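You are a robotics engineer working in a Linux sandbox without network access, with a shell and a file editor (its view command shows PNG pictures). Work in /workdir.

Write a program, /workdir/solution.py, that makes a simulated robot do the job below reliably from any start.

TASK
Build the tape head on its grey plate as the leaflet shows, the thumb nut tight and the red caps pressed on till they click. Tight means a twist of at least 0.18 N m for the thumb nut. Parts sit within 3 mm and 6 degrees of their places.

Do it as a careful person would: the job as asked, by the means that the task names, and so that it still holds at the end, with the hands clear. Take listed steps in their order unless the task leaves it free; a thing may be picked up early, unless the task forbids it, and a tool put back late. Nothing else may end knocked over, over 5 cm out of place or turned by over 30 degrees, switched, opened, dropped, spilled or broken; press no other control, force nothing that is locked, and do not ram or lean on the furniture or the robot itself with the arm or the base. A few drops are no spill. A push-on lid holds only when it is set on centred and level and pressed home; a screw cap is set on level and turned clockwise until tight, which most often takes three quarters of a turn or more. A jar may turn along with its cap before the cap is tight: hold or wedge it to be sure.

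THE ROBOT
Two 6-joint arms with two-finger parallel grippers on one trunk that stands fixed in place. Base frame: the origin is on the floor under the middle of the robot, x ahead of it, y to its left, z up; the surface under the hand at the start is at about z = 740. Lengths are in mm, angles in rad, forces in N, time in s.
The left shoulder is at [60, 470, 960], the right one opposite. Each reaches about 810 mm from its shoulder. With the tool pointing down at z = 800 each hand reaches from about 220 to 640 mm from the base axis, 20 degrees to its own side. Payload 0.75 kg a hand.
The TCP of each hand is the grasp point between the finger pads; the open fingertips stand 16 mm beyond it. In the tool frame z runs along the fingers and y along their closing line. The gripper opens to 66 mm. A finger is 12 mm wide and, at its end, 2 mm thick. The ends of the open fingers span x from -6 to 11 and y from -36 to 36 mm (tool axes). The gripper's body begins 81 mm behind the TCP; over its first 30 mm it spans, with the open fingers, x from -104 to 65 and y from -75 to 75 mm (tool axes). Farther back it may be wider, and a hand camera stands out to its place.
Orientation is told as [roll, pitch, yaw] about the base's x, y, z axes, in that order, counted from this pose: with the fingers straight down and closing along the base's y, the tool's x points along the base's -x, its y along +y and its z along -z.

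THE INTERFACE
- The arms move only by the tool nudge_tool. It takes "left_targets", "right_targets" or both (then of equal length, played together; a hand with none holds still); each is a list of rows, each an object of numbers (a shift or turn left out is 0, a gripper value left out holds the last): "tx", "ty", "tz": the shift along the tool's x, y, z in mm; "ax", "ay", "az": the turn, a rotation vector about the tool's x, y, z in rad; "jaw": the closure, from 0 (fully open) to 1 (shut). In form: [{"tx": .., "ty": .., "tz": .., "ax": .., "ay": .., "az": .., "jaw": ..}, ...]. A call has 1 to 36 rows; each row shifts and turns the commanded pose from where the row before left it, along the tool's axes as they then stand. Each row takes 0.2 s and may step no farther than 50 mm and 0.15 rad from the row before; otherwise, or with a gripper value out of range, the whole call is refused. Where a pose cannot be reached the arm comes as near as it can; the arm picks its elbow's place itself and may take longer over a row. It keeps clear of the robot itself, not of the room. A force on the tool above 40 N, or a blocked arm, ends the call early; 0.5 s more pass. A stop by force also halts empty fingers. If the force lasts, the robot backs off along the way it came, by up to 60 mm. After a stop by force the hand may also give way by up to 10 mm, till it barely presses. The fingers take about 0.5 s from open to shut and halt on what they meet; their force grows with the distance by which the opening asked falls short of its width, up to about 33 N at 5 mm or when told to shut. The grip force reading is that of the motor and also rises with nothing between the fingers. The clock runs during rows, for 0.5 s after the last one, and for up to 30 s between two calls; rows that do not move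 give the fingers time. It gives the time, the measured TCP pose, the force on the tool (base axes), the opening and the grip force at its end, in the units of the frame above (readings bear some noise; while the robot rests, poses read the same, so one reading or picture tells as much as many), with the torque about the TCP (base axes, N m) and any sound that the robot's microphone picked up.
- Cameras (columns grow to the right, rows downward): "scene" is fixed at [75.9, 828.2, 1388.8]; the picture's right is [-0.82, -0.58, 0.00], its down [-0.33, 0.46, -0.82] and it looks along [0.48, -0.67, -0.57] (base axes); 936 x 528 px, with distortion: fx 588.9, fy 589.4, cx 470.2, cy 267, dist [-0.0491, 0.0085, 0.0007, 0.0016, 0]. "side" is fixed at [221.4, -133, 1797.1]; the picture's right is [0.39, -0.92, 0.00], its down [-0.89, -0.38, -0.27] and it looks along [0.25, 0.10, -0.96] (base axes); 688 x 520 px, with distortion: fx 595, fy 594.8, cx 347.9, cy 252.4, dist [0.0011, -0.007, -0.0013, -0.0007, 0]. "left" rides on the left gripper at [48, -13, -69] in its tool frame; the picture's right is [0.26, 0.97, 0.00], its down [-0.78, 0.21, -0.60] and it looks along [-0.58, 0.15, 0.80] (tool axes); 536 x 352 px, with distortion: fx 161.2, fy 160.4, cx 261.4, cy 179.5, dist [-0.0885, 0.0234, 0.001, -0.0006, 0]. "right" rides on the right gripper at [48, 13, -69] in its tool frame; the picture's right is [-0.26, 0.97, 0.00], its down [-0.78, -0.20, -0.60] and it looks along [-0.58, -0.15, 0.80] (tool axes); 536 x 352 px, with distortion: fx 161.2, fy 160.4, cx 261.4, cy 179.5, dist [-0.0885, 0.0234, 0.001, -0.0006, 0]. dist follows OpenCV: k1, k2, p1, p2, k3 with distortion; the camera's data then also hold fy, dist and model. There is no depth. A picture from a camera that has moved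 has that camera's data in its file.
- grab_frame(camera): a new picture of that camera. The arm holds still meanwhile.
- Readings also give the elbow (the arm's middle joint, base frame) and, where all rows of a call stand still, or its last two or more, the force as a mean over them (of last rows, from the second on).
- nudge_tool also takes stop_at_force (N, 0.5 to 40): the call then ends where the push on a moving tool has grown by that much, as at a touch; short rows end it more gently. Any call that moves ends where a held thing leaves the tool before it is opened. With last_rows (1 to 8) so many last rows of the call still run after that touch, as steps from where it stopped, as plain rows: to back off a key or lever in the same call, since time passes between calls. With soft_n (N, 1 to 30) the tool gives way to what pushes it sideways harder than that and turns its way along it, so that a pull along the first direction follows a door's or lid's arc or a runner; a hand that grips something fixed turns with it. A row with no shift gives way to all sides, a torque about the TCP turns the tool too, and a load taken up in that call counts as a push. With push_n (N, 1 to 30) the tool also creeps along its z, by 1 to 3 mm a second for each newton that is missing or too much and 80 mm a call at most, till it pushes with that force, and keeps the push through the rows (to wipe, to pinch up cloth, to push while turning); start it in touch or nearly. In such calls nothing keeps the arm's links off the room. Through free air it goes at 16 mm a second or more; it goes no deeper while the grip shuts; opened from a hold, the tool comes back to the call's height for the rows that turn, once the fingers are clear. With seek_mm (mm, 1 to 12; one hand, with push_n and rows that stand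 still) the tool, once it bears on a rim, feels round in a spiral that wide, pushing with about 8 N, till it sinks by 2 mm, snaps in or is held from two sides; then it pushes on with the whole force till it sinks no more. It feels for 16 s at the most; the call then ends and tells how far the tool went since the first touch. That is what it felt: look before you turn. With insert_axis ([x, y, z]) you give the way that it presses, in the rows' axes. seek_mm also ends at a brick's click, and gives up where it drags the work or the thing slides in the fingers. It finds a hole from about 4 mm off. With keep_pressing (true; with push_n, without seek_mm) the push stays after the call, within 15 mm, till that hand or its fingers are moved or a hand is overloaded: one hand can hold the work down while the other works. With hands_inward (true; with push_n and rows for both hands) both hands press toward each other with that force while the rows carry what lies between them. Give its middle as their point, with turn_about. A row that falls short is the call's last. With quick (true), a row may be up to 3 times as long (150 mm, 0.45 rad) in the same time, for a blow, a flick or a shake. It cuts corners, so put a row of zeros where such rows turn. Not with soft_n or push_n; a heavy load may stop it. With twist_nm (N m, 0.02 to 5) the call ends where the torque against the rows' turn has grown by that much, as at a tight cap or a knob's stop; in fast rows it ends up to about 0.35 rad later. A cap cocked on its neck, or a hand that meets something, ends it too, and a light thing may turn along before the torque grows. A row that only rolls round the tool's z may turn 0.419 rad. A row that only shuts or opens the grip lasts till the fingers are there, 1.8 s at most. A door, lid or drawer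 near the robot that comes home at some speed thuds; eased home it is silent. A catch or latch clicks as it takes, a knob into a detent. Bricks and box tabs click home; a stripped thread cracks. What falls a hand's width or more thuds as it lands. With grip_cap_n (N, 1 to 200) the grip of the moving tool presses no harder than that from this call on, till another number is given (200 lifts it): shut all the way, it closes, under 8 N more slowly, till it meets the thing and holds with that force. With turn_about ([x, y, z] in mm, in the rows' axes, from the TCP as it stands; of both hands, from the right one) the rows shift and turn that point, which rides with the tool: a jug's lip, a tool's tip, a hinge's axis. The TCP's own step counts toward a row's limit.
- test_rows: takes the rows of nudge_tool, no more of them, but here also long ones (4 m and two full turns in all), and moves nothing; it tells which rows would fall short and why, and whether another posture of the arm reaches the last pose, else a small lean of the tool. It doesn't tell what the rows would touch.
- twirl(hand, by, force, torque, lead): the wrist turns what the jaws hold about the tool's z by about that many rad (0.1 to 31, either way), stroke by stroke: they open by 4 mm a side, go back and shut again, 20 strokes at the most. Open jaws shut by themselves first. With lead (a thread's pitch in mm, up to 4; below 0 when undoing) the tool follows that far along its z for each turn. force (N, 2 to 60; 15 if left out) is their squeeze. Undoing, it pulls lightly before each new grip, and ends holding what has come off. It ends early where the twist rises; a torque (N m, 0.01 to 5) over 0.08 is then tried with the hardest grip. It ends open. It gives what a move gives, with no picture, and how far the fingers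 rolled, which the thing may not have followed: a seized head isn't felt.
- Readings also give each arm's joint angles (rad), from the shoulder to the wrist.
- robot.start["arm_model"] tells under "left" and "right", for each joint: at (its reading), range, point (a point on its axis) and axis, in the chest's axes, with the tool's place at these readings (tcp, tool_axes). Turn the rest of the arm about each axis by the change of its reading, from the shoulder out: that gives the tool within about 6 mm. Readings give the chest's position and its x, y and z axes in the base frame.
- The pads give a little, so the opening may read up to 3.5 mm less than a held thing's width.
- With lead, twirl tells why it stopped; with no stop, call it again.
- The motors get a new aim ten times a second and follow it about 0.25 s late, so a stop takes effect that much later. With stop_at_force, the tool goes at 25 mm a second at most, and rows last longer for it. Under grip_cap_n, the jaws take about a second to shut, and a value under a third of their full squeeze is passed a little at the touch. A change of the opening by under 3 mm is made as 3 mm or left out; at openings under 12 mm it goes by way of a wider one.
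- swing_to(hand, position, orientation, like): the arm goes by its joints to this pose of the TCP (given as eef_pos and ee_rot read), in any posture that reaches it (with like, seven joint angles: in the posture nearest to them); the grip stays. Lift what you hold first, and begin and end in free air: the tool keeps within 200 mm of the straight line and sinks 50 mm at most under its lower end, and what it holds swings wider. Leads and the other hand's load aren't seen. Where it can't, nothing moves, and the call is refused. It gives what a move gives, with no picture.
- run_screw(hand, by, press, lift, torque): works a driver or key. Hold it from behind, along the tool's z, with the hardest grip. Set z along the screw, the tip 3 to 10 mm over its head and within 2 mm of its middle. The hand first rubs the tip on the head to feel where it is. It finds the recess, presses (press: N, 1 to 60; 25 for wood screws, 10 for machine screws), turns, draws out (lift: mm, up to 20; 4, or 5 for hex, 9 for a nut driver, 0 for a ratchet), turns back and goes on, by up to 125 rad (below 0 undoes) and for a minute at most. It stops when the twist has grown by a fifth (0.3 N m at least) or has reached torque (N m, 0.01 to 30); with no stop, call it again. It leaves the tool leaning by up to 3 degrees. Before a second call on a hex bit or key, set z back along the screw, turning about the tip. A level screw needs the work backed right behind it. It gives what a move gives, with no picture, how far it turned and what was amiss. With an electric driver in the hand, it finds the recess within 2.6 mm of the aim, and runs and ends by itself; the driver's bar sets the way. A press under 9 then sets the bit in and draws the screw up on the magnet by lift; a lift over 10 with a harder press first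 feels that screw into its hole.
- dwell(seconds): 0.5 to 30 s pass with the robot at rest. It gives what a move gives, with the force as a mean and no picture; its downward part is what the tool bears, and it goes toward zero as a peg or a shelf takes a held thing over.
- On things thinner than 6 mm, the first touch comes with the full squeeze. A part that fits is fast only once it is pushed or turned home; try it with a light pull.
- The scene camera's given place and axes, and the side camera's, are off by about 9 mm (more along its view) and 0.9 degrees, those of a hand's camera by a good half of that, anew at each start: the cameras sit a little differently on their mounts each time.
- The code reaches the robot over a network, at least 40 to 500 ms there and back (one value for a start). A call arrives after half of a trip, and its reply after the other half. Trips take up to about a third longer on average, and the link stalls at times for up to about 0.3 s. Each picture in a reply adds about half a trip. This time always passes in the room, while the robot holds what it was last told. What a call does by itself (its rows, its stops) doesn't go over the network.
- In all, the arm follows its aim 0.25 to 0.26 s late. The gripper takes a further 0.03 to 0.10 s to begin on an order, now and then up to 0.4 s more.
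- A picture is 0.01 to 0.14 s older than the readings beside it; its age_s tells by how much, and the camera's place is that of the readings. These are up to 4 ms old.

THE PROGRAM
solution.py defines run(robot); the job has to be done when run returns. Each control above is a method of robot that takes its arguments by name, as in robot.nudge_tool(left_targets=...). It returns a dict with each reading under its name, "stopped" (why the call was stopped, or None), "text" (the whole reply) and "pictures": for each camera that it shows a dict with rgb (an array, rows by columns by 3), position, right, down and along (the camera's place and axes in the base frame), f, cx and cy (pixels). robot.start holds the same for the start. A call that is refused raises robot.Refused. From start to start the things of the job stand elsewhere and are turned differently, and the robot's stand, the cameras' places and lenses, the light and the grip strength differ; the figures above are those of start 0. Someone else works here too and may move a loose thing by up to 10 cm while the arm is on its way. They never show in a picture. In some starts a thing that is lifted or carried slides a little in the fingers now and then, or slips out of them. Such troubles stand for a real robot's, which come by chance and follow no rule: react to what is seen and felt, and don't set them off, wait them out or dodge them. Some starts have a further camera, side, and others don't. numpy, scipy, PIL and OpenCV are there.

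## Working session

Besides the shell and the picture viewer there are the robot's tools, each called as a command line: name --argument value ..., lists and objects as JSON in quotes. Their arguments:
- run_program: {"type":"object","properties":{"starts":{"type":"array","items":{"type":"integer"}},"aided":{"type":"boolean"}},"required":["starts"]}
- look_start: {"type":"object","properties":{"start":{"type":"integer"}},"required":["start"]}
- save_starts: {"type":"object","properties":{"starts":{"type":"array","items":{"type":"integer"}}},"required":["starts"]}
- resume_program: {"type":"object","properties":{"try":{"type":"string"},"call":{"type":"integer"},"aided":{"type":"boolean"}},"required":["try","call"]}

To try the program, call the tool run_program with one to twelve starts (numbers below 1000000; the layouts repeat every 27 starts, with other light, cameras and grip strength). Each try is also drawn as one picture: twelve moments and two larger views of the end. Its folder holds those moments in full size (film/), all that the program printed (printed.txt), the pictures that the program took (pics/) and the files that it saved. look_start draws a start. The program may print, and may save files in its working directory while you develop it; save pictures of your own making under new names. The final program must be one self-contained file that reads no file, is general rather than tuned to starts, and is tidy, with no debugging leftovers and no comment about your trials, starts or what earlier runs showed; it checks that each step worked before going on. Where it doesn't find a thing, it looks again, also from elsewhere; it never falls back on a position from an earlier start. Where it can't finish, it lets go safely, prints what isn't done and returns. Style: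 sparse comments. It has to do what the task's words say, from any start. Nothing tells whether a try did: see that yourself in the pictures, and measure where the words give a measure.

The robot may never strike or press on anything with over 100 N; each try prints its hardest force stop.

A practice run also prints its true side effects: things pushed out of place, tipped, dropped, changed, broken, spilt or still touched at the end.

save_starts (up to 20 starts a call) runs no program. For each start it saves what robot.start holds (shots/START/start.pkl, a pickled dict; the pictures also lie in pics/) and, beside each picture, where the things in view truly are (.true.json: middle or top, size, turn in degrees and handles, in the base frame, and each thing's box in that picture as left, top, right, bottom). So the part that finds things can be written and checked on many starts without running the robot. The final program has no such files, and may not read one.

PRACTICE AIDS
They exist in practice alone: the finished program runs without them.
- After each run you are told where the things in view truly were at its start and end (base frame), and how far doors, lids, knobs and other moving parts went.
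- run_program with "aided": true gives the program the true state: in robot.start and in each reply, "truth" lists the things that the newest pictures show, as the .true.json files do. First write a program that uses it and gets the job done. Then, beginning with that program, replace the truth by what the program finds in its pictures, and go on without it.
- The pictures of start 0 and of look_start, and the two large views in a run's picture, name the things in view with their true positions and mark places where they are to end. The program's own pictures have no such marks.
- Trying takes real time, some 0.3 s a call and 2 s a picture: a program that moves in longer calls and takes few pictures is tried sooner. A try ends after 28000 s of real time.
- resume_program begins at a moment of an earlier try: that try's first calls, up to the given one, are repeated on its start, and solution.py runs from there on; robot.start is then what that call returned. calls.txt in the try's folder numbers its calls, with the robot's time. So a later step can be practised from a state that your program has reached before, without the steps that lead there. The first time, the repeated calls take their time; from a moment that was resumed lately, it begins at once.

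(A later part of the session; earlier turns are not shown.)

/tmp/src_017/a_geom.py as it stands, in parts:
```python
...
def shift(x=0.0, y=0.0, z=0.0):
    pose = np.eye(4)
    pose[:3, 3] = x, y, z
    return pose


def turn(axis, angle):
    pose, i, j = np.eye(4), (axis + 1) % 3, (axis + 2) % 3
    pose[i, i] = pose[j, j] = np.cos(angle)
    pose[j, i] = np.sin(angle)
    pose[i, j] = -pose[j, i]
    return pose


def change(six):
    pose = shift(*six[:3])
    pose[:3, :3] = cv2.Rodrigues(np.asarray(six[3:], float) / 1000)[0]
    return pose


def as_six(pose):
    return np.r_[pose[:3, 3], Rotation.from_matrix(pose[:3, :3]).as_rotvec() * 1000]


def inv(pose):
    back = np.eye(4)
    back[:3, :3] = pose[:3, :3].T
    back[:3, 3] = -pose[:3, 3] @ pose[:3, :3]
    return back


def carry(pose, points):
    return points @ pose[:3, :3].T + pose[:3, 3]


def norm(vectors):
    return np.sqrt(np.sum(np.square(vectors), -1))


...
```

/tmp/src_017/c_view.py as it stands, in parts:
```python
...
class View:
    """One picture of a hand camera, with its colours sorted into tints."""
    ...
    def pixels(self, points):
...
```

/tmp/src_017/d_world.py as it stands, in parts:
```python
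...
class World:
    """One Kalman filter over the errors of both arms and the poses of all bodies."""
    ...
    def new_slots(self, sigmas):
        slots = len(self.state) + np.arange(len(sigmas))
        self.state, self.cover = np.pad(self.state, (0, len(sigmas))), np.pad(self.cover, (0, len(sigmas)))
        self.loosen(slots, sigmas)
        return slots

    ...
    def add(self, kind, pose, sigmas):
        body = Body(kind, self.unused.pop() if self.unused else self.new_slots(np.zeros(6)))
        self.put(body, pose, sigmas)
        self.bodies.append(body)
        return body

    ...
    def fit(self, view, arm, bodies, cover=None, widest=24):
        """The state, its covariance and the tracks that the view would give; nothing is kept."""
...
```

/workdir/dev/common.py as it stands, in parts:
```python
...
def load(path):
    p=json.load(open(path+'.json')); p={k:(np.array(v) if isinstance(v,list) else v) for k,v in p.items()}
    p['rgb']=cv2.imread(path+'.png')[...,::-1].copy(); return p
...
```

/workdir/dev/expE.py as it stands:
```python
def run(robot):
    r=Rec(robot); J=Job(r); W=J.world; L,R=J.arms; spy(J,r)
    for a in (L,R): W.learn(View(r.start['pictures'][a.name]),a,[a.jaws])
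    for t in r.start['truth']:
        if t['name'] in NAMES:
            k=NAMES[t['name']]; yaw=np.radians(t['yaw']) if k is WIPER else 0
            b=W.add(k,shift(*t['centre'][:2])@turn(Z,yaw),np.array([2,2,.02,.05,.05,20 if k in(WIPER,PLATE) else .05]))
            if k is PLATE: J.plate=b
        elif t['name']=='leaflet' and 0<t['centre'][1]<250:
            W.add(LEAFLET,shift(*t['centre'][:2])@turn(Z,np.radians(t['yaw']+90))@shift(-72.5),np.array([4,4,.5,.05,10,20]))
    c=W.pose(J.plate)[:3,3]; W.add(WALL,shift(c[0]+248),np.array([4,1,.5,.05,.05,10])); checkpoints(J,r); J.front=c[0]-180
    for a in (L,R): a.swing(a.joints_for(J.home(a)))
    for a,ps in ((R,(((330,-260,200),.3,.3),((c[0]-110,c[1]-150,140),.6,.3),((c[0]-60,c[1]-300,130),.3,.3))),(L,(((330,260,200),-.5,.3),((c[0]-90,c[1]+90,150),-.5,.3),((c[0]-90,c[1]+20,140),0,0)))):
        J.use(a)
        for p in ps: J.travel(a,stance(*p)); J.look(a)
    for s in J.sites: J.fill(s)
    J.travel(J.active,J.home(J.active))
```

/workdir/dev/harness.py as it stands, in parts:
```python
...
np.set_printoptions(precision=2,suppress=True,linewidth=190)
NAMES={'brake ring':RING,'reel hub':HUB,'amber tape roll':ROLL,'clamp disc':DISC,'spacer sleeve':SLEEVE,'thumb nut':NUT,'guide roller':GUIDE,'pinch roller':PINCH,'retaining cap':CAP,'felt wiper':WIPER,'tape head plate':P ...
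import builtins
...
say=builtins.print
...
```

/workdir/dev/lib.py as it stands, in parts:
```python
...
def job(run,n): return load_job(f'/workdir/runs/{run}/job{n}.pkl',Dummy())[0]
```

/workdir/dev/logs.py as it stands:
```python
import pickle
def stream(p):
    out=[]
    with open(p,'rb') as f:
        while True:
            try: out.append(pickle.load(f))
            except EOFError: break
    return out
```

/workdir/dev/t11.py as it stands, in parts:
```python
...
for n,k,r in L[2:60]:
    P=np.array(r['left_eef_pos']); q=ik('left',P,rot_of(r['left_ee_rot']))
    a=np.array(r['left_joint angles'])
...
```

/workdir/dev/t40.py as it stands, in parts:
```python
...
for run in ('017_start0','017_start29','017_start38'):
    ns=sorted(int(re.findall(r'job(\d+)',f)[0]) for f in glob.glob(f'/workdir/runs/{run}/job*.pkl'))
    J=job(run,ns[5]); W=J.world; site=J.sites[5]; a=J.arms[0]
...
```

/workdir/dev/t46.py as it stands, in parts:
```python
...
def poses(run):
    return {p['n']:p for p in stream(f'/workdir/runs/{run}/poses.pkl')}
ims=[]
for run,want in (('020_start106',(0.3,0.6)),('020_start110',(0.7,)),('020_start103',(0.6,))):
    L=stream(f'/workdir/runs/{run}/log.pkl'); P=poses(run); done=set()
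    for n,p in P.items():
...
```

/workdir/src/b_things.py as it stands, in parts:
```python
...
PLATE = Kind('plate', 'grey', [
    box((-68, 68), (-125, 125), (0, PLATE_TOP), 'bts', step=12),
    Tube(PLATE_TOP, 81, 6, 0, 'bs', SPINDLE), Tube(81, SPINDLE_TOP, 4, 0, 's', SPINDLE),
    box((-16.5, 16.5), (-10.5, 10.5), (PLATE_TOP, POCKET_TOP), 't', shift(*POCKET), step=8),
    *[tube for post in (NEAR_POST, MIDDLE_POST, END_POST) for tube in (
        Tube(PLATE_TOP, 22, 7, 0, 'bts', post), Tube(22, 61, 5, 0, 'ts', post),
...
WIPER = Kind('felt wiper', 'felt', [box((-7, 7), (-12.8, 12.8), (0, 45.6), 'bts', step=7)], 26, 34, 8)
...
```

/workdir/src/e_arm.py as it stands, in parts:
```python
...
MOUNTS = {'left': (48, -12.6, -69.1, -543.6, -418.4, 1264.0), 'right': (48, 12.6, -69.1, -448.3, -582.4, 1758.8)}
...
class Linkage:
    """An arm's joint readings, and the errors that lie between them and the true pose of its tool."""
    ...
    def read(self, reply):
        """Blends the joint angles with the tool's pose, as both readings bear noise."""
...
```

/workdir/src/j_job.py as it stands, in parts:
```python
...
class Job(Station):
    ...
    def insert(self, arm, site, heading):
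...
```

```bash
cd /workdir && cat dev/lib.py | head -60; ls dev; python3 -c "
import cv2,numpy as np
ims=[cv2.imread(f'runs/022_start124/o{n:04d}.jpg') for n in (7,9,12,14)]
cv2.imwrite('/tmp/m.png',cv2.resize(np.vstack([np.hstack(ims[:2]),np.hstack(ims[2:])]),None,fx=.75,fy=.75,interpolation=cv2.INTER_AREA))"
```

```text
import glob,sys,os
os.environ.setdefault('OPENBLAS_NUM_THREADS','1')
exec(compile(''.join(open(f).read() for f in sorted(glob.glob('/workdir/src/[a-y]_*.py'))+['/workdir/dev/harness.py']),'src','exec'))
import common as C
from logs import stream

class Refused(Exception): pass
class Dummy: Refused=Refused
def job(run,n): return load_job(f'/workdir/runs/{run}/job{n}.pkl',Dummy())[0]
aims.py
ba.pkl
ba.py
build.sh
common.py
eng.py
expA.py
expB.py
expC.py
expD.py
expE.py
expF.py
expN.py
expN2.py
expN3.py
expR.py
expS.py
fing.py
fing2.py
harness.py
ins.py
kin.py
lib.py
logs.py
mo.py
nut.py
rep9.py
res.sh
sweep.py
t1.py
t10.py
t11.py
t12.py
t13.py
t14.py
t15.py
t16.py
t17.py
t18.py
t19.py
t2.py
t20.py
t21.py
t22.py
t23.py
t24.py
t25.py
t26.py
t27.py
t28.py
t29.py
t3.py
t30.py
t31.py
t4.py
t40.py
t41.py
t42.py
t43.py
t44.py
t45.py
t46.py
t47.py
t48.py
t49.py
t5.py
t50.py
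t6.py
t7.py
t8.py
t9.py
tilt.py
```

View /tmp/m.png

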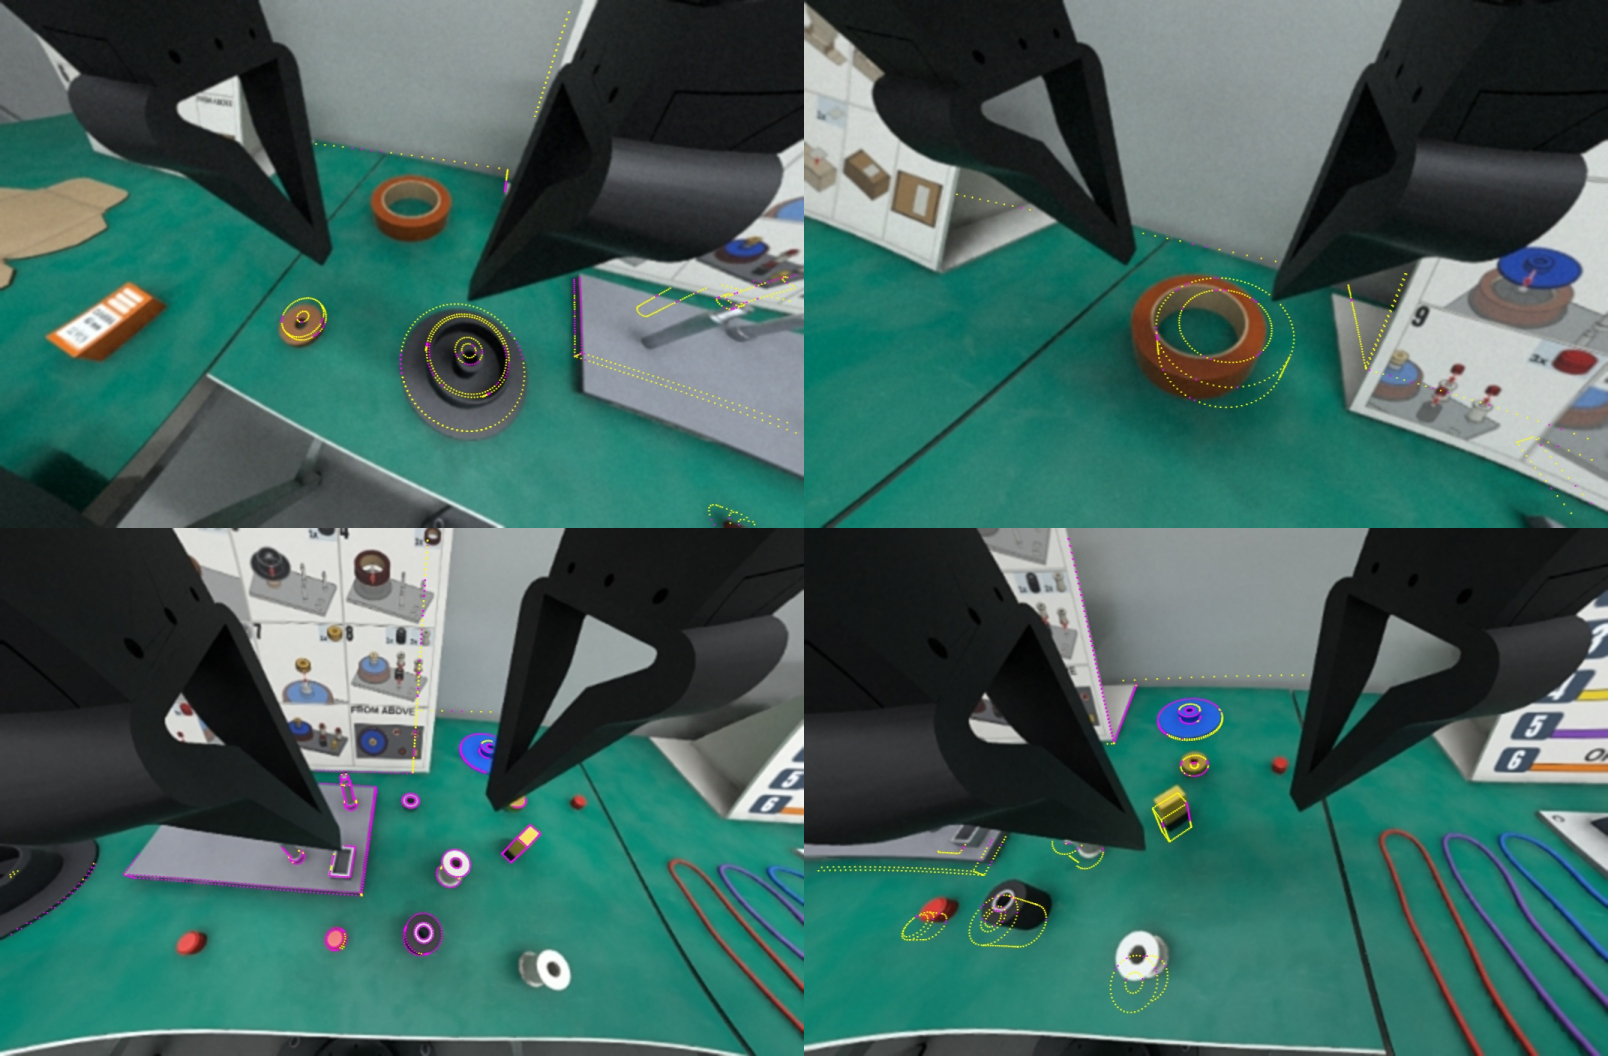

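```bash
cd /workdir && cat dev/logs.py; cat dev/rep9.py | head -50; python3 - <<'E'
import sys; sys.path.insert(0,'dev')
from lib import *
for i,(n,k,r) in enumerate(stream('022_start124')):
    if n=='grab_frame':
        print(i,k,list(r.keys())); print(r['truth'][:2]); break
E
```

```text
import pickle
def stream(p):
    out=[]
    with open(p,'rb') as f:
        while True:
            try: out.append(pickle.load(f))
            except EOFError: break
    return out
import os,glob,sys
os.makedirs('/tmp/rep',exist_ok=True); os.chdir('/tmp/rep')
sys.path.insert(0,'/workdir/dev')
from logs import stream
exec(compile(''.join(open(f).read() for f in sorted(glob.glob('/workdir/src/[a-y]_*.py'))+['/workdir/dev/harness.py','/workdir/dev/expE.py']),'src','exec'))
L=stream('/workdir/runs/009_start1/log.pkl')
JJ=[]
old=Job.__init__
def init(s,r): old(s,r); JJ.append(s)
Job.__init__=init
class Done(Exception): pass
class Fake:
    Refused=Exception; start=L[0][2]; n=0
    def __getattr__(s,name):
        def f(**k):
            J=JJ[0]
            if name=='twirl':
                dump_job(J,'/workdir/runs/009_start1/job246.pkl'); print('dumped',s.n); raise Done
            if name=='grab_frame':
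                while L[s.n+1][0]!='grab_frame':
                    s.n+=1; J.active.take(L[s.n][2])
            elif L[s.n+1][0]=='grab_frame': return L[s.n][2]
            s.n+=1
            return L[s.n][2]
        return f
try: run(Fake())
except Done: passTraceback (most recent call last):
  File "<stdin>", line 3, in <module>
  File "/workdir/dev/logs.py", line 4, in stream
    with open(p,'rb') as f:
         ~~~~^^^^^^^^
FileNotFoundError: [Errno 2] No such file or directory: '022_start124'
```

```bash
cd /workdir && python3 - <<'E'
import sys; sys.path.insert(0,'dev')
from lib import *
for i,(n,k,r) in enumerate(stream('runs/022_start124/log.pkl')):
    if n=='grab_frame':
        print(i,k,list(r.keys())); print(r['truth'][:2]); print({k:v for k,v in r['pictures']['left'].items() if k!='rgb'}); break
E
nproc; ls runs | wc -l; ls runs | tail -60 | tr '\n' ' '; df -h /workdir | tail -1
```

```text
3 {'camera': 'left'} ['stopped', 'text', 'taken', 'truth', 'pictures']
[{'name': 'brake ring', 'centre': [334.0, 474.0, 745.0], 'size': [44.0, 44.0, 10.0], 'yaw': -14.0, 'tilt': 0, 'foot_top_z': [740.0, 750.0]}, {'name': 'reel hub', 'centre': [356.0, 308.0, 757.0], 'size': [120.0, 120.0, 34.0], 'yaw': 13.0, 'tilt': 0, 'foot_top_z': [740.0, 773.0]}]
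{'position': array([ 233.3,  114.8, 1024.8]), 'right': array([-0.26,  0.97,  0.01]), 'down': array([0.78, 0.2 , 0.59]), 'along': array([ 0.57,  0.16, -0.81]), 'f': 161.2, 'cx': 261.4, 'cy': 179.5, 'fy': 160.4, 'dist': array([-0.09,  0.02,  0.  , -0.  ,  0.  ]), 'model': 'radial', 'age_s': 0.041}
2
84
014_start20 014_start22 014_start24 014_start26 014_start5 014_start6 015_start0 015_start11 015_start12 015_start2 015_start20 015_start22 015_start24 015_start26 015_start33 015_start41 015_start48 015_start5 016_start0 016_start20 016_start5 017_start0 017_start28 017_start29 017_start30 017_start31 017_start38 017_start60 017_start61 017_start64 017_start67 017_start73 017_start78 018_start6 019_start0 020_start100 020_start101 020_start102 020_start103 020_start104 020_start105 020_start106 020_start107 020_start108 020_start109 020_start110 020_start111 021_start106 022_start120 022_start121 022_start122 022_start123 022_start124 022_start125 022_start126 022_start127 022_start128 022_start129 022_start130 022_start131 /dev/vda        252G  7.8G   74G  10% /
```

```bash
cd /workdir && cat > dev/cal.py <<'E'
"""true camera poses of the first views of a run, from the true places; then the error model that fits them"""
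import sys; sys.path.insert(0,'/workdir/dev')
from lib import *
import builtins
print=say
from scipy.optimize import least_squares
run=sys.argv[1]; last=int(sys.argv[2]) if len(sys.argv)>2 else 40
L=[]
with open(f'/workdir/runs/{run}/log.pkl','rb') as f:
    for i in range(last+1): L.append(pickle.load(f))
P={}
with open(f'/workdir/runs/{run}/poses.pkl','rb') as f:
    try:
        while True: p=pickle.load(f); P[p['n']]=p
    except EOFError: pass
class Free(Linkage):
    def camera_at(s,state): return s.cam0@change(state[s.free])
    def pose_at(s,state,q=None): return s.camera_at(state)@inv(change(MOUNTS[s.name]))
out=[]; reply={}
first={}
for n,k,r in L[:22]:
    for t in r.get('truth') or []:
        if t['name'] in NAMES: first.setdefault((t['name'],tuple(np.round(np.array(t['centre'])/9))),t)
for i,(n,k,r) in enumerate(L):
    if 'left_eef_pos' in r: reply=r
    if n!='grab_frame' or i not in P: continue
    name=k['camera']; W=World(); A=Free(W,name); A.read(reply); A.free=W.new_slots([12,12,12,30,30,30]); A.slots=A.free
    now=[t for t in r['truth'] if t['name'] in NAMES and t['centre'][2]<795 and (abs(t['foot_top_z'][0]-740)<2)]
    for t in now:
        kind=NAMES[t['name']]; W.add(kind,shift(*t['centre'][:2])@turn(Z,np.radians(t['yaw']+(90 if kind in(PLATE,WIPER) else 0))),(.3,.3,.02,.05,.05,8))
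    V=View(r['pictures'][name]); best=None
    nominal=Linkage.pose_at(A,W.state)@change(MOUNTS[name])
    est=P[i]['camera']; pl=[b[2] for b in P[i]['bodies'] if b[1]=='plate']; tp=[t for t in first.values() if t['name']=='tape head plate'][0]
    starts=[nominal]+([shift(*tp['centre'][:2])@inv(pl[0])@est] if pl else [])
    if out: starts+= [nominal@o['err'] for o in out if o['name']==name][-1:]
    rng=np.random.default_rng(0)
    for j in range(14):
        A.cam0=starts[j] if j<len(starts) else nominal@change(rng.normal(size=6)*[8,8,8,50,50,50])
        st,co,tr=W.fit(V,A,W.bodies); sc=sum(t.good.sum() for t in tr.values()); m=sum(t.match*t.size for t in tr.values())/max(1e-6,sum(t.size for t in tr.values()))
        if not best or sc>best[0]: best=sc,m,A.camera_at(st),co[np.ix_(A.free,A.free)]
        if m>0.85: break
    err=inv(nominal)@best[2]
    print(i,name,'good %d match %.2f'%best[:2],'q',A.q,'cam err (base)',best[2][:3,3]-nominal[:3,3],as_six(best[2]@inv(nominal))[3:],flush=True)
    if best[1]>.7: out.append(dict(i=i,name=name,q=A.q.copy(),cam=best[2],cov=best[3],err=err))
pickle.dump(out,open(f'/workdir/runs/{run}/truecam.pkl','wb'))
for name in('left','right'):
    obs=[o for o in out if o['name']==name]
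    if not obs: continue
    W=World(); A=Linkage(W,name); C=W.cover.copy(); idx=np.r_[A.offsets,A.flex,A.stand,A.tip,A.mount]; Lc=np.linalg.cholesky(C[np.ix_(idx,idx)])
    def res(u):
        s=np.zeros(len(W.state)); s[idx]=Lc@u; rr=[u]
        for o in obs:
            A.q=o['q']; rr.append(np.linalg.solve(np.linalg.cholesky(o['cov']+np.diag([.6,.6,.6,2,2,2])**2),as_six(inv(o['cam'])@A.camera_at(s))))
        return np.concatenate(rr)
    f=least_squares(res,np.zeros(len(idx))); s=np.zeros(len(W.state)); s[idx]=Lc@f.x
    print(name,'chi prior %.1f'%np.sum(f.x**2),'data %.1f n %d'%(np.sum(f.fun[len(idx):]**2),6*len(obs)))
    for g in('offsets','flex','stand','tip','mount'): print('   ',g,s[getattr(A,g)])
E
time python3 dev/cal.py 022_start124 40
```

```text
5 left good 1559 match 0.78 q [-0.81  0.61  1.14  0.    1.4  -0.81] cam err (base) [ -9.9  -16.85  10.64] [-82.12  21.44 151.65]
7 left good 636 match 0.89 q [-0.38  0.17  1.94  0.07  1.07 -0.35] cam err (base) [-10.29 -18.02   6.15] [-75.79 -23.16 170.05]
9 left good 235 match 0.98 q [-0.16  0.42  1.8   0.15  0.61 -0.2 ] cam err (base) [-13.8    4.97   5.03] [-97.24 -20.27   6.02]
12 right good 1168 match 0.87 q [ 0.91  0.68  1.09 -0.    1.38  0.61] cam err (base) [0.05 3.37 2.08] [-58.03 -27.95 -12.82]
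14 right good 648 match 0.85 q [0.59 0.33 1.81 0.05 0.96 0.27] cam err (base) [-0.2   2.24  4.06] [-57.2   -0.34   8.35]
16 right good 371 match 0.87 q [ 0.45  0.51  1.65 -0.11  0.61  0.28] cam err (base) [-2.88  3.32  1.37] [-36.87   4.19   7.82]
19 left good 1159 match 0.90 q [-1.    0.71  1.22  0.07  1.25 -0.74] cam err (base) [-16.08 -16.3    8.24] [-78.55  23.32 159.58]
21 left good 585 match 0.89 q [-0.14  0.32  1.81  0.06  1.05 -0.08] cam err (base) [ -9.86 -17.74   5.01] [-58.26 -37.79 174.56]
24 left good 294 match 0.77 q [0.02 0.39 2.13 0.05 0.66 0.07] cam err (base) [ -9.08 -19.74   3.23] [-13.93 -49.58 198.59]
27 left good 279 match 0.87 q [-0.01  0.49  2.17  0.05  0.52  0.03] cam err (base) [ -9.05 -16.68   3.23] [-25.38 -47.05 201.1 ]
32 left good 128 match 0.68 q [-0.02  0.44  2.17  0.05  0.56  0.03] cam err (base) [ -9.34 -17.87   3.59] [-24.5  -48.23 199.9 ]
34 left good 735 match 0.89 q [-0.74  0.85  1.01  0.07  1.32  0.04] cam err (base) [-21.77  -7.45   4.39] [-82.74   3.64 156.36]
38 left good 604 match 0.88 q [-0.73  0.85  1.06  0.07  1.29  0.05] cam err (base) [-21.8   -7.84   4.59] [-79.93  -0.34 159.18]
left chi prior 30.0 data 77.5 n 54
    offsets [  15.43  -19.64   13.06  -67.27  -47.72 -121.36]
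    flex [-0.    0.67 -1.18 -0.23 12.31 -0.  ]
    stand [-6.46  4.49 -2.84 -0.29  3.79 -0.26]
    tip [ 0.39 -0.1  -0.26 -1.07  0.9  -0.77]
    mount [ 9.65 -9.95 -6.58  2.05  2.45  0.29]
right chi prior 4.7 data 3.3 n 18
    offsets [ 16.37   9.61  -7.6  -57.57  27.18  39.33]
    flex [ 0.    0.19  0.32  1.35 -3.7   0.  ]
    stand [ 1.44  1.31  1.54  3.5   0.99 -0.13]
    tip [-0.01  0.02 -0.15  0.72 -0.5   0.25]
    mount [-0.35  2.3  -3.81 -1.74 -1.08 -0.3 ]
real	0m25.310s
user	0m25.180s
sys	0m0.084s
```

```bash
cd /workdir && cat > dev/t51.py <<'E'
import sys; sys.path.insert(0,'/workdir/dev')
from lib import *
import re
rows={'left':[],'right':[]}
for d in sorted(glob.glob('/workdir/runs/0(17|20|22)_*'.replace('(17|20|22)','[12][072]'))):
    js=sorted(int(re.findall(r'job(\d+)',f)[0]) for f in glob.glob(d+'/job*.pkl'))
    if len(js)<10: continue
    try: J=job(os.path.basename(d),js[-1])
    except Exception as e: say(d,e); continue
    for a in J.arms: rows[a.name].append(J.world.state[a.slots])
for n in rows:
    R=np.array(rows[n]); say(n,len(R))
    for k,g in enumerate(('offsets','flex','stand','tip','residue','mount')):
        say('  ',g,'mean',R[:,6*k:6*k+6].mean(0),'rms',np.sqrt((R[:,6*k:6*k+6]**2).mean(0)),'max',np.abs(R[:,6*k:6*k+6]).max(0))
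E
python3 dev/t51.py; sed -n 189,282p runs/022_start128/debug.txt | cut -c1-230
```

```text
left 31
   offsets mean [-0.02 -6.35  4.71  0.37  0.17 10.37] rms [17.8   8.29  8.4  45.06 28.35 32.83] max [ 40.81  14.72  25.69 109.6   46.37  73.77]
   flex mean [-0.    0.31 -0.49 -1.98 -0.95 -0.  ] rms [0.   0.37 0.7  3.65 3.08 0.  ] max [ 0.    0.83  1.8  11.01  8.51  0.  ]
   stand mean [-0.34  0.24 -0.12  0.01  2.21  0.01] rms [1.48 1.88 0.83 3.37 4.55 0.15] max [ 3.05  4.74  2.57  9.1  12.45  0.41]
   tip mean [-0.25  0.2   0.19  0.28 -1.64  0.09] rms [0.34 0.23 0.49 1.94 2.39 0.22] max [0.91 0.43 1.1  4.35 6.72 0.47]
   residue mean [ 0.09  0.09 -0.31 -0.53  0.57 -0.61] rms [0.39 0.38 0.45 1.07 1.06 2.1 ] max [0.99 1.11 1.42 2.06 2.45 5.95]
   mount mean [ 0.58  0.28 -3.4  -0.57  2.22  1.1 ] rms [4.55 2.78 6.51 4.55 5.42 4.26] max [ 9.27  8.48 15.93 10.81 12.97  7.62]
right 31
   offsets mean [ 4.01 -1.99  1.89 -5.31  0.9   4.84] rms [15.73  5.79  6.17 38.27 23.   32.46] max [33.93 14.17 15.49 81.75 60.51 91.16]
   flex mean [ 0.    0.1  -0.37 -2.92  0.65  0.  ] rms [0.   0.29 0.8  4.5  3.74 0.  ] max [ 0.    0.73  1.47 11.53  9.62  0.  ]
   stand mean [ 0.79  0.04 -0.41  1.52  1.05  0.05] rms [2.31 1.49 0.98 3.13 5.56 0.17] max [ 5.97  3.51  2.2   7.81 10.5   0.35]
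   tip mean [ 0.01  0.05  0.02  0.77 -1.34  0.05] rms [0.29 0.22 0.44 1.84 2.15 0.23] max [0.67 0.59 1.5  4.78 5.04 0.64]
   residue mean [ 0.04  0.08 -0.14 -0.05  0.68  0.84] rms [0.25 0.34 0.28 1.11 1.31 1.26] max [0.75 0.72 0.63 2.87 3.15 2.82]
   mount mean [-0.3   0.85 -1.03 -0.79 -0.13  1.38] rms [4.76 3.32 5.77 4.67 4.66 5.68] max [12.17 10.79 13.34 10.57  9.04 13.07]
PLAN thumb nut 1.9 right 0.15 False 0.694080969252639 [355.2  50. ] 1.204471313594039
252 look right [-0.48 -0.4  -0.08  0.15 -0.68  0.78] plate:20/0.87 leaflet:43/0.62 roller:44/0.92 roller:32/1.00 roller:58/0.98 nut:38/1.00 cap:23/0.95 cap:48/0.83
255 look right [ 0.46 -0.27 -0.09  0.8  -0.28  0.06] plate:22/0.65 leaflet:16/0.18 roller:37/0.97 roller:26/0.91 nut:38/0.97 cap:23/1.00 cap:58/0.64
   load [(45, np.float64(0.77)), (47, np.float64(0.92))]
262 look right [ 0.04 -0.23 -0.02 -0.91 -0.03  0.06] leaflet:27/0.27 roller:13/1.00 roller:36/0.90 nut:31/0.77 cap:25/1.00 cap:55/0.72
     held [ 0.3  -0.05 -0.09  0.19 -1.52 -0.  ] w 28.9 [ 445.06 -149.07  764.34] [([449.0, -148.0, 765.0], 1)]
   <263 nudge_tool> stopped in row 12 (right hand): the held thing left the tool; the commanded pose is now the measured one
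TROUBLE Stopped('stopped in row 12 (right hand): the held thing left the tool; the commanded pose is now the measured one')
FORGET thumb nut [379.88  17.74]
267 look right [ 0.01  0.42 -0.3   0.61 -0.52  1.78] plate:77/0.81 leaflet:72/0.60 wall:6/0.88 roller:58/0.92 roller:21/0.46 roller:58/0.80 hub:20/0.56 roll:49/0.66 sleeve:6/0.80 disc:38/0.59
   score 0.84   try thumb nut [387.   -51.95   0.  ] 35 0.56 19
PLAN thumb nut 1.1 left 0.15 False -0.8600069778742071 None -0.5869246838096833
271 look left [ 0.07  0.03 -0.06  0.27 -1.81 -0.36] plate:100/0.70 leaflet:0/0.00 wall:8/0.82 roller:62/0.98 roller:37/0.98 roller:64/0.99 cap:12/0.88 nut:34/0.65
274 look left [ 0.18 -0.06 -0.05 -0.06  0.26 -0.69] plate:52/0.75 wall:0/0.00 roller:61/0.94 roller:45/0.91 roller:72/0.99 cap:9/0.66 nut:30/0.36
   load [(10, np.float64(0.1)), (9, np.float64(0.2))]
280 look left [-0.08 -0.07 -0.39  0.76 -0.21 -0.45] plate:69/0.61 wall:0/0.00 roller:62/0.94 roller:43/0.97 roller:58/0.95 nut:24/0.10
     held [0. 0. 0. 0. 0. 0.] w 28.9 [388.55 -50.71 761.85] [([391.0, -48.0, 769.0], 47)]
   load [(3, np.float64(0.04)), (7, np.float64(0.25))]
282 look left [-0.01  0.79  0.03  0.66  0.72  1.56] plate:128/0.91 leaflet:36/0.93 wall:6/1.00 roller:47/0.95 roller:82/0.99 hub:53/0.92 roll:98/0.67 cap:16/0.91 sleeve:21/1.00 disc:106/0.97 nut:29/0.04
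     held [-0.2  -0.01 -0.06 -0.01 -0.47  0.  ] w 28.9 [488.46 188.18 868.24] [([487.0, 192.0, 875.0], 47)]
   load [(3, np.float64(0.04)), (14, np.float64(0.44))]
SLID
286 look left [-0.   -0.2   0.1   0.89 -0.04  0.17] plate:121/0.90 leaflet:36/0.94 wall:5/1.00 roller:35/0.79 roller:67/1.00 hub:54/0.98 roll:92/0.78 sleeve:2/1.00 disc:103/0.95 nut:30/0.44
     held [ 1.61  0.02  3.86 -0.03 24.8   0.02] w 28.9 [487.3  184.61 854.89] [([484.0, 190.0, 858.0], 47)]
aligned [ 0.58 -0.55 -0.1 ]
97.5 [ 1.92 -0.91  2.42] [ 2.8 -1.7  9.8]
92.5 [ 2.83 -1.28  7.22] [ 2.5 -0.9 12.1]
WIGGLE
92.5 [ 1.31 -0.15  7.01] [-8.2  5.2  9.4]
BLOCKED
   load [(9, np.float64(0.15)), (13, np.float64(0.35))]
299 look left [-0.3  -0.05  0.37 -0.31  0.18 -0.38] plate:127/0.88 leaflet:33/0.96 wall:5/1.00 roller:30/0.92 roller:63/0.99 hub:58/1.00 roll:91/0.88 sleeve:2/0.50 disc:102/0.96 nut:31/0.15
     held [ 1.61  0.02  3.86 -0.03 24.79  0.02] w 28.9 [486.   187.02 849.63] [([483.0, 192.0, 853.0], 42)]
aligned [ 0.93 -1.12  1.03]
97.5 [ 0.19 -0.36  1.86] [ 4.7 -2.8  7.6]
92.5 [ 0.73 -0.65  6.75] [-5.7  2.9  9.3]
WIGGLE
92.5 [ 1.5 -1.3  6.2] [-5.3  2.   8.3]
BLOCKED
   load [(9, np.float64(0.08)), (7, np.float64(0.12))]
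312 look left [ 0.14 -0.2  -0.02 -0.05  0.5   0.61] plate:125/0.94 leaflet:34/0.98 wall:5/1.00 roller:32/1.00 roller:64/0.99 hub:59/0.98 roll:91/0.83 sleeve:4/1.00 disc:102/0.94 nut:29/0.08
     held [ 1.61  0.02  3.86 -0.03 24.79  0.02] w 28.6 [485.43 185.64 850.9 ] [([482.0, 191.0, 855.0], 40)]
aligned [ 0.55 -0.41  1.34]
97.5 [ 0.63 -0.45  1.1 ] [ 1.6 -0.9  6.2]
92.5 [ 1.13 -1.43  4.85] [1.4 0.1 9.2]
WIGGLE
92.5 [ 1.36 -0.41  4.93] [-2.7  2.   8.1]
BLOCKED
   load [(3, np.float64(0.0)), (6, np.float64(0.09))]
325 look left [-0.23 -0.27  0.02  0.54 -0.06 -0.8 ] plate:126/0.90 leaflet:34/0.98 wall:5/1.00 roller:30/0.94 roller:63/0.99 hub:59/0.96 roll:92/0.88 cap:6/1.00 sleeve:4/1.00 disc:103/0.98 nut:24/0.00
     held [ 1.75  0.02  3.84 -0.02 27.1   0.02] w 27.2 [486.08 185.47 850.13] [([482.0, 192.0, 856.0], 47)]
aligned [ 0.55 -0.01  0.17]
97.5 [-0.23 -0.5  -0.37] [-0.6 -0.5  4.9]
92.5 [ 1.03 -1.1   4.71] [-1.3  0.7  9.3]
WIGGLE
92.5 [-2.05 -2.85  0.95] [ 2.3 -1.3  3. ]
91.0 [-0.56  1.05 -0.97] [-9.5  4.   0.6]
339 look left [ 0.93 -0.35 -0.34 -0.25 -0.82 -1.2 ] plate:220/0.90 leaflet:66/0.83 wall:2/0.80 wiper:90/0.86 roller:21/0.87 roller:20/0.87 hub:59/0.94 roll:100/0.63 cap:13/0.86 cap:12/0.82 disc:112/0.88 cap:10/0.72 nut:37/0.00
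seated [0. 0. 0. 0. 0. 0.] 37 0.00
FORGET thumb nut [485.95 187.07]
TROUBLE Retry('it is not seen in its place')
340 look left [ 0.07  0.01 -0.36 -1.31 -0.86 -0.89] plate:220/0.93 leaflet:66/0.85 wall:2/0.72 wiper:90/0.92 roller:21/0.85 roller:20/0.83 hub:59/0.94 roll:111/0.64 cap:13/0.88 cap:12/0.88 sleeve:28/0.87 disc:126/0.88 cap:10/0.81
ONPIN None
343 look left [ 0.32  0.54  0.04 -0.48  1.48 -1.41] plate:124/0.86 leaflet:13/0.93 wiper:60/0.69 roller:46/0.97 roller:36/1.00 hub:29/0.98 roll:42/0.60 cap:44/0.96 sleeve:9/0.59 disc:36/0.57
   score 0.98   try thumb nut [441.   278.05   0.  ] 16 1.00 52
   score 0.51   try spacer sleeve [309.   392.05   0.  ] 7 0.48 5
PLAN thumb nut 0.6 left 0.0 False -1.2696931996530516 None -0.5866445918061701
346 look left [ 0.3  -0.17  0.29  0.43  0.91  0.29] plate:141/0.71 leaflet:45/0.61 wall:5/0.58 wiper:22/0.79 roller:26/0.87 hub:36/0.53 roll:76/0.53 sleeve:12/0.54 disc:69/0.89 nut:42/0.66
349 look left [-0.14  0.05 -0.01  0.19  0.28  0.25] plate:124/0.61 leaflet:20/0.83 wall:1/0.57 roller:27/0.92 hub:40/0.27 roll:82/0.33 sleeve:12/0.26 disc:74/0.82 nut:38/0.56
   load [(21, np.float64(0.65)), (35, np.float64(0.86))]
SLID
355 look left [-0.07  0.27 -0.23 -0.31 -0.15 -0.39] plate:57/0.71 leaflet:32/0.78 wall:3/0.77 roller:11/0.97 hub:15/0.00 roll:17/0.00 sleeve:11/0.35 disc:51/0.90 nut:25/0.86
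     held [ 2.19  0.07 -3.47 -0.37 41.04  0.07] w 28.2 [445.28 280.58 765.65] [([443.0, 280.0, 770.0], 180)]
   load [(36, np.float64(0.95)), (37, np.float64(0.9))]
357 look left [ 0.27  0.29  0.16  1.16 -0.1   0.91] plate:123/0.92 leaflet:32/0.67 wall:6/1.00 roller:55/0.90 roller:80/0.99 hub:43/0.88 roll:79/0.86 cap:6/0.19 sleeve:14/0.92 disc:97/0.98 nut:24/0.95
     held [ 2.71  0.09 -4.21 -0.42 27.47  0.16] w 28.2 [485.27 185.56 866.21] [([485.0, 187.0, 871.0], 178)]
   load [(36, np.float64(0.81)), (37, np.float64(0.81))]
361 look left [-0.09  0.06  0.02  0.   -0.05 -0.05] plate:124/0.92 leaflet:31/0.84 wall:6/1.00 roller:43/0.97 roller:48/0.99 hub:41/0.87 roll:72/0.87 sleeve:0/0.00 disc:92/0.88 nut:25/0.81
     held [ 2.96  0.08 -4.44 -0.56 21.51  0.23] w 28.2 [486.06 187.25 849.7 ] [([485.0, 189.0, 855.0], 179)]
aligned [0.33 0.1  0.18]
97.5 [-1.76  0.29 -3.28] [-7.8  4.9  0.2]
92.5 [-0.1  -0.2   1.71] [ 2.  -0.7  2.6]
91.0 [-0.89  0.11 -1.84] [-3.7  1.6  0.9]
370 look left [ 0.57 -0.12 -0.05 -0.14 -0.47 -2.08] plate:166/0.95 leaflet:64/0.83 wall:2/0.78 wiper:83/0.90 roller:23/0.94 roller:23/0.96 hub:36/0.89 roll:87/0.77 cap:14/0.94 cap:13/0.88 disc:115/1.00 cap:11/0.80 nut:38/0.12
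seated [0. 0. 0. 0. 0. 0.] 38 0.12
FORGET thumb nut [485.89 186.77]
TROUBLE Retry('it is not seen in its place')
371 look left [ 0.07  0.09 -0.39 -0.6  -0.67 -0.75] plate:166/0.96 leaflet:65/0.83 wall:2/0.73 wiper:83/0.91 roller:23/0.93 roller:23/1.00 hub:37/0.92 roll:87/0.78 cap:14/0.85 cap:13/0.96 sleeve:35/0.00 disc:115/0.99 cap:11/0.83
ONPIN None
374 look left [ 0.14  0.15  0.06 -0.46  0.18 -0.74] plate:126/0.80 leaflet:13/0.92 wiper:60/0.75 roller:47/0.97 roller:39/1.00 hub:30/0.94 roll:43/0.78 cap:45/0.97 sleeve:9/0.00 disc:36/0.52
   score 0.56   try spacer sleeve [306.   392.05   0.  ] 14 0.09 6
ONPIN None
378 look right [ 0.15  0.3   0.29  1.74  0.14 -0.87] plate:123/0.91 leaflet:55/0.82 wall:4/0.66 wiper:91/0.86 roller:43/0.94 roller:11/0.97 roller:46/0.98 hub:5/0.88 cap:31/0.89 cap:28/0.89 cap:42/0.97
   align -3
```

```bash
cd /workdir && cat > dev/crop.py <<'E'
"""crop.py RUN NAME n n n ...: zoomed crops round a thing"""
import sys; sys.path.insert(0,'/workdir/dev')
from lib import *
run,name=sys.argv[1:3]; ns=[int(x) for x in sys.argv[3:]]
P={}
with open(f'/workdir/runs/{run}/poses.pkl','rb') as f:
    try:
        while True: p=pickle.load(f); P[p['n']]=p
    except EOFError: pass
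tiles=[]
with open(f'/workdir/runs/{run}/log.pkl','rb') as f:
    for i in range(max(ns)+1):
        n,k,r=pickle.load(f)
        if i not in ns: continue
        pic=r['pictures'][k['camera']]; V=View(pic); t=[t for t in r['truth'] if name in t['name']]
        if not t: say(i,'not in view'); continue
        pl=[b[2] for b in P[i]['bodies'] if b[1]=='plate'][0]; tp=[x for x in r['truth'] if x['name']=='tape head plate']
        off=np.r_[pl[:2,3]-tp[0]['centre'][:2],0] if tp else 0
        t=min(t,key=lambda t:norm(np.array(t['centre'])-[0,0,740]-P[i]['tool'][:3,3]))
        c=carry(inv(P[i]['camera']),np.array(t['centre'])-[0,0,740]+off); u=V.pixels(c); h=int(max(20,161*max(t['size'])*1.1/c[2]))
        im=cv2.getRectSubPix(np.asarray(pic['rgb']),(2*h,2*h),tuple(map(float,u)))[::-1,::-1,::-1]
        im=cv2.resize(im,(320,320),interpolation=cv2.INTER_CUBIC); cv2.putText(im,f"{i} tilt {t['tilt']}",(4,18),0,.6,(255,255,255),2); tiles.append(im); say(i,t)
while len(tiles)%4: tiles.append(np.zeros_like(tiles[0]))
cv2.imwrite('/tmp/m.png',np.vstack([np.hstack(tiles[i:i+4]) for i in range(0,len(tiles),4)]))
E
python3 dev/crop.py 022_start128 nut 252 255 262 267 271 274 280 286 343 346 349 355 361 370 374 378
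```

```text
252 {'name': 'thumb nut', 'centre': [449.0, -148.0, 748.0], 'size': [30.0, 30.0, 17.0], 'yaw': 16.0, 'tilt': 0, 'foot_top_z': [740.0, 757.0]}
255 {'name': 'thumb nut', 'centre': [449.0, -148.0, 748.0], 'size': [30.0, 30.0, 17.0], 'yaw': 16.0, 'tilt': 0, 'foot_top_z': [740.0, 757.0]}
262 {'name': 'thumb nut', 'centre': [449.0, -148.0, 765.0], 'size': [30.0, 30.0, 17.0], 'yaw': 16.0, 'tilt': 1, 'foot_top_z': [756.0, 773.0]}
267 {'name': 'thumb nut', 'centre': [391.0, -50.0, 753.0], 'size': [30.0, 30.0, 17.0], 'yaw': -10.0, 'tilt': 46, 'foot_top_z': [734.0, 772.0]}
271 {'name': 'thumb nut', 'centre': [391.0, -50.0, 753.0], 'size': [30.0, 30.0, 17.0], 'yaw': -10.0, 'tilt': 46, 'foot_top_z': [734.0, 772.0]}
274 {'name': 'thumb nut', 'centre': [391.0, -50.0, 753.0], 'size': [30.0, 30.0, 17.0], 'yaw': -10.0, 'tilt': 46, 'foot_top_z': [734.0, 772.0]}
280 {'name': 'thumb nut', 'centre': [391.0, -48.0, 769.0], 'size': [30.0, 30.0, 17.0], 'yaw': -11.0, 'tilt': 47, 'foot_top_z': [749.0, 788.0]}
286 {'name': 'thumb nut', 'centre': [484.0, 190.0, 858.0], 'size': [30.0, 30.0, 17.0], 'yaw': 5.0, 'tilt': 47, 'foot_top_z': [838.0, 877.0]}
343 {'name': 'thumb nut', 'centre': [441.0, 281.0, 748.0], 'size': [30.0, 30.0, 17.0], 'yaw': 159.0, 'tilt': 180, 'foot_top_z': [740.0, 757.0]}
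346 {'name': 'thumb nut', 'centre': [441.0, 281.0, 748.0], 'size': [30.0, 30.0, 17.0], 'yaw': 159.0, 'tilt': 180, 'foot_top_z': [740.0, 757.0]}
349 {'name': 'thumb nut', 'centre': [441.0, 281.0, 748.0], 'size': [30.0, 30.0, 17.0], 'yaw': 159.0, 'tilt': 180, 'foot_top_z': [740.0, 757.0]}
355 {'name': 'thumb nut', 'centre': [443.0, 280.0, 770.0], 'size': [30.0, 30.0, 17.0], 'yaw': 159.0, 'tilt': 180, 'foot_top_z': [762.0, 779.0]}
361 {'name': 'thumb nut', 'centre': [485.0, 189.0, 855.0], 'size': [30.0, 30.0, 17.0], 'yaw': -162.0, 'tilt': 179, 'foot_top_z': [846.0, 864.0]}
370 {'name': 'thumb nut', 'centre': [485.0, 188.0, 834.0], 'size': [30.0, 30.0, 17.0], 'yaw': 141.0, 'tilt': 180, 'foot_top_z': [826.0, 843.0]}
374 {'name': 'thumb nut', 'centre': [485.0, 188.0, 834.0], 'size': [30.0, 30.0, 17.0], 'yaw': 141.0, 'tilt': 180, 'foot_top_z': [826.0, 843.0]}
378 {'name': 'thumb nut', 'centre': [485.0, 188.0, 834.0], 'size': [30.0, 30.0, 17.0], 'yaw': 141.0, 'tilt': 180, 'foot_top_z': [826.0, 843.0]}
```

View /tmp/m.png

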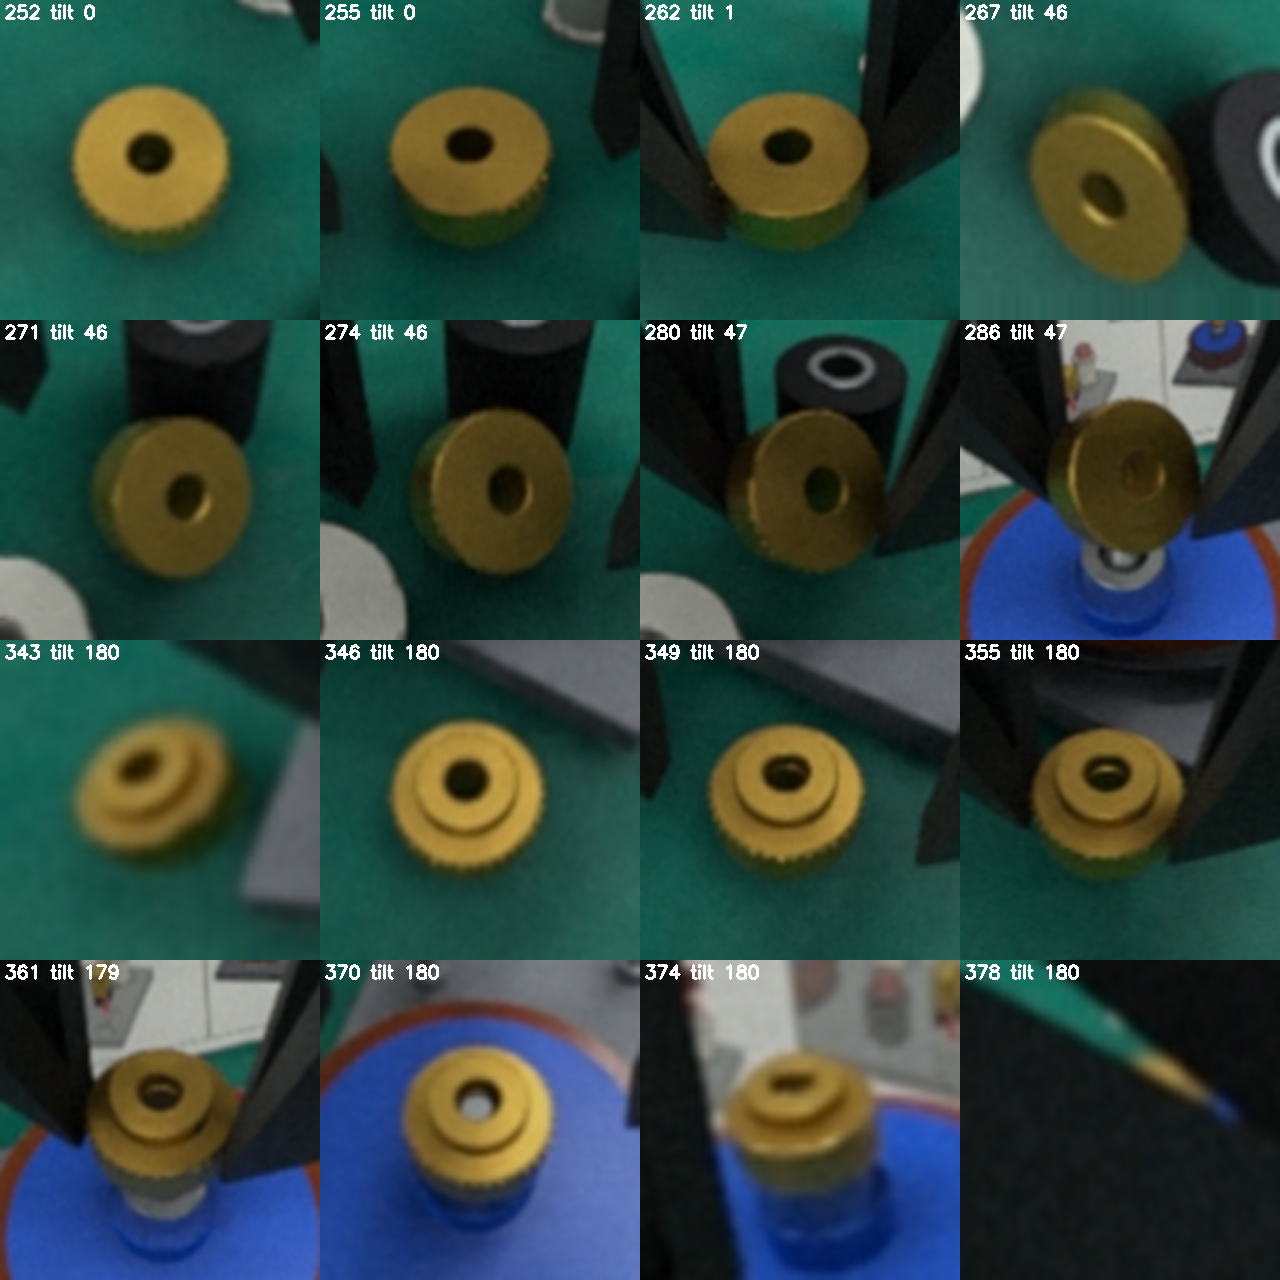

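```bash
cd /workdir && cat dev/t45.py; for d in runs/01[5-9]_* runs/02*; do awk -v d=$d '/^PLAN/{p=$2" "$3; n++} /left the tool/{if($0~/^   </) print d, "pick#" n, p, $0} /^SLID/{print d,"pick#" n, "SLID",p}' $d/debug.txt 2>/dev/null | cut -c1-110; done | grep -v "red cap" | head -70
```

```text
from aims import *
import glob
for d in sorted(glob.glob('/workdir/runs/02*_*')):
    run=d.split('/')[-1]
    if not os.path.exists(d+'/log.pkl') or run<'009': continue
    try: A=list(aims(run))
    except Exception as e: continue
    tg=0
    for j,(i,h,k,r,qa,qm,Aa,T) in enumerate(A):
        rows=k.get(h+'_targets',[])
        if rows and rows[0].get('jaw')==1.0: tg=r['time_s']; zg=T[:3,3].copy()
        if r['stopped'] and 'left the' in r['stopped']:
            print(run,i,h,'rows',len(rows),'since grip %.1f'%(r['time_s']-tg),'grip at',zg.round(),'now',T[:3,3].round(),'prev',A[j-1][7][:3,3].round(),'w',A[j-1][3][h+'_gripper_width'],r[h+'_gripper_width'],r.get('heard'),r['stopped'][:90])
runs/016_start20 pick#2 reel hub    <88 nudge_tool> stopped in row 4 (left hand): the held thing left the tool
runs/016_start20 pick#7 SLID spacer sleeve
runs/016_start20 pick#8 SLID spacer sleeve
runs/017_start28 pick#7 SLID thumb nut
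runs/017_start29 pick#1 SLID brake ring
runs/017_start30 pick#5 SLID clamp disc
runs/017_start30 pick#9 thumb nut    <414 nudge_tool> stopped in row 1 (left hand): the held thing left the to
runs/017_start30 pick#10 SLID pinch roller
runs/017_start38 pick#2 SLID brake ring
runs/017_start38 pick#3 SLID reel hub
runs/017_start38 pick#6 SLID clamp disc
runs/017_start60 pick#1 SLID brake ring
runs/017_start73 pick#14 SLID felt wiper
runs/017_start78 pick#1 SLID brake ring
runs/017_start78 pick#3 SLID tape roll
runs/017_start78 pick#9 SLID pinch roller
runs/017_start78 pick#9 SLID pinch roller
runs/020_start100 pick#4 SLID clamp disc
runs/020_start101 pick#4 SLID tape roll
runs/020_start103 pick#3 tape roll    <116 nudge_tool> stopped in row 15 (left hand): the held thing left the 
runs/020_start103 pick#4 tape roll    <134 nudge_tool> stopped in row 5 (left hand): the held thing left the t
runs/020_start103 pick#8 SLID spacer sleeve
runs/020_start103 pick#11 thumb nut    <327 nudge_tool> stopped in row 4 (left hand): the held thing left the 
runs/020_start107 pick#3 SLID tape roll
runs/020_start108 pick#3 tape roll    <117 nudge_tool> stopped in row 5 (left hand): the held thing left the t
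runs/020_start108 pick#10 thumb nut    <305 nudge_tool> stopped in row 5 (left hand): the held thing left the 
runs/022_start120 pick#3 SLID tape roll
runs/022_start121 pick#17 SLID felt wiper
runs/022_start122 pick#3 SLID tape roll
runs/022_start124 pick#5 SLID clamp disc
runs/022_start125 pick#14 SLID felt wiper
runs/022_start126 pick#4 SLID clamp disc
runs/022_start128 pick#8 thumb nut    <263 nudge_tool> stopped in row 12 (right hand): the held thing left the
runs/022_start128 pick#9 SLID thumb nut
runs/022_start128 pick#10 SLID thumb nut
runs/022_start130 pick#3 SLID tape roll
runs/022_start131 pick#8 SLID pinch roller
```

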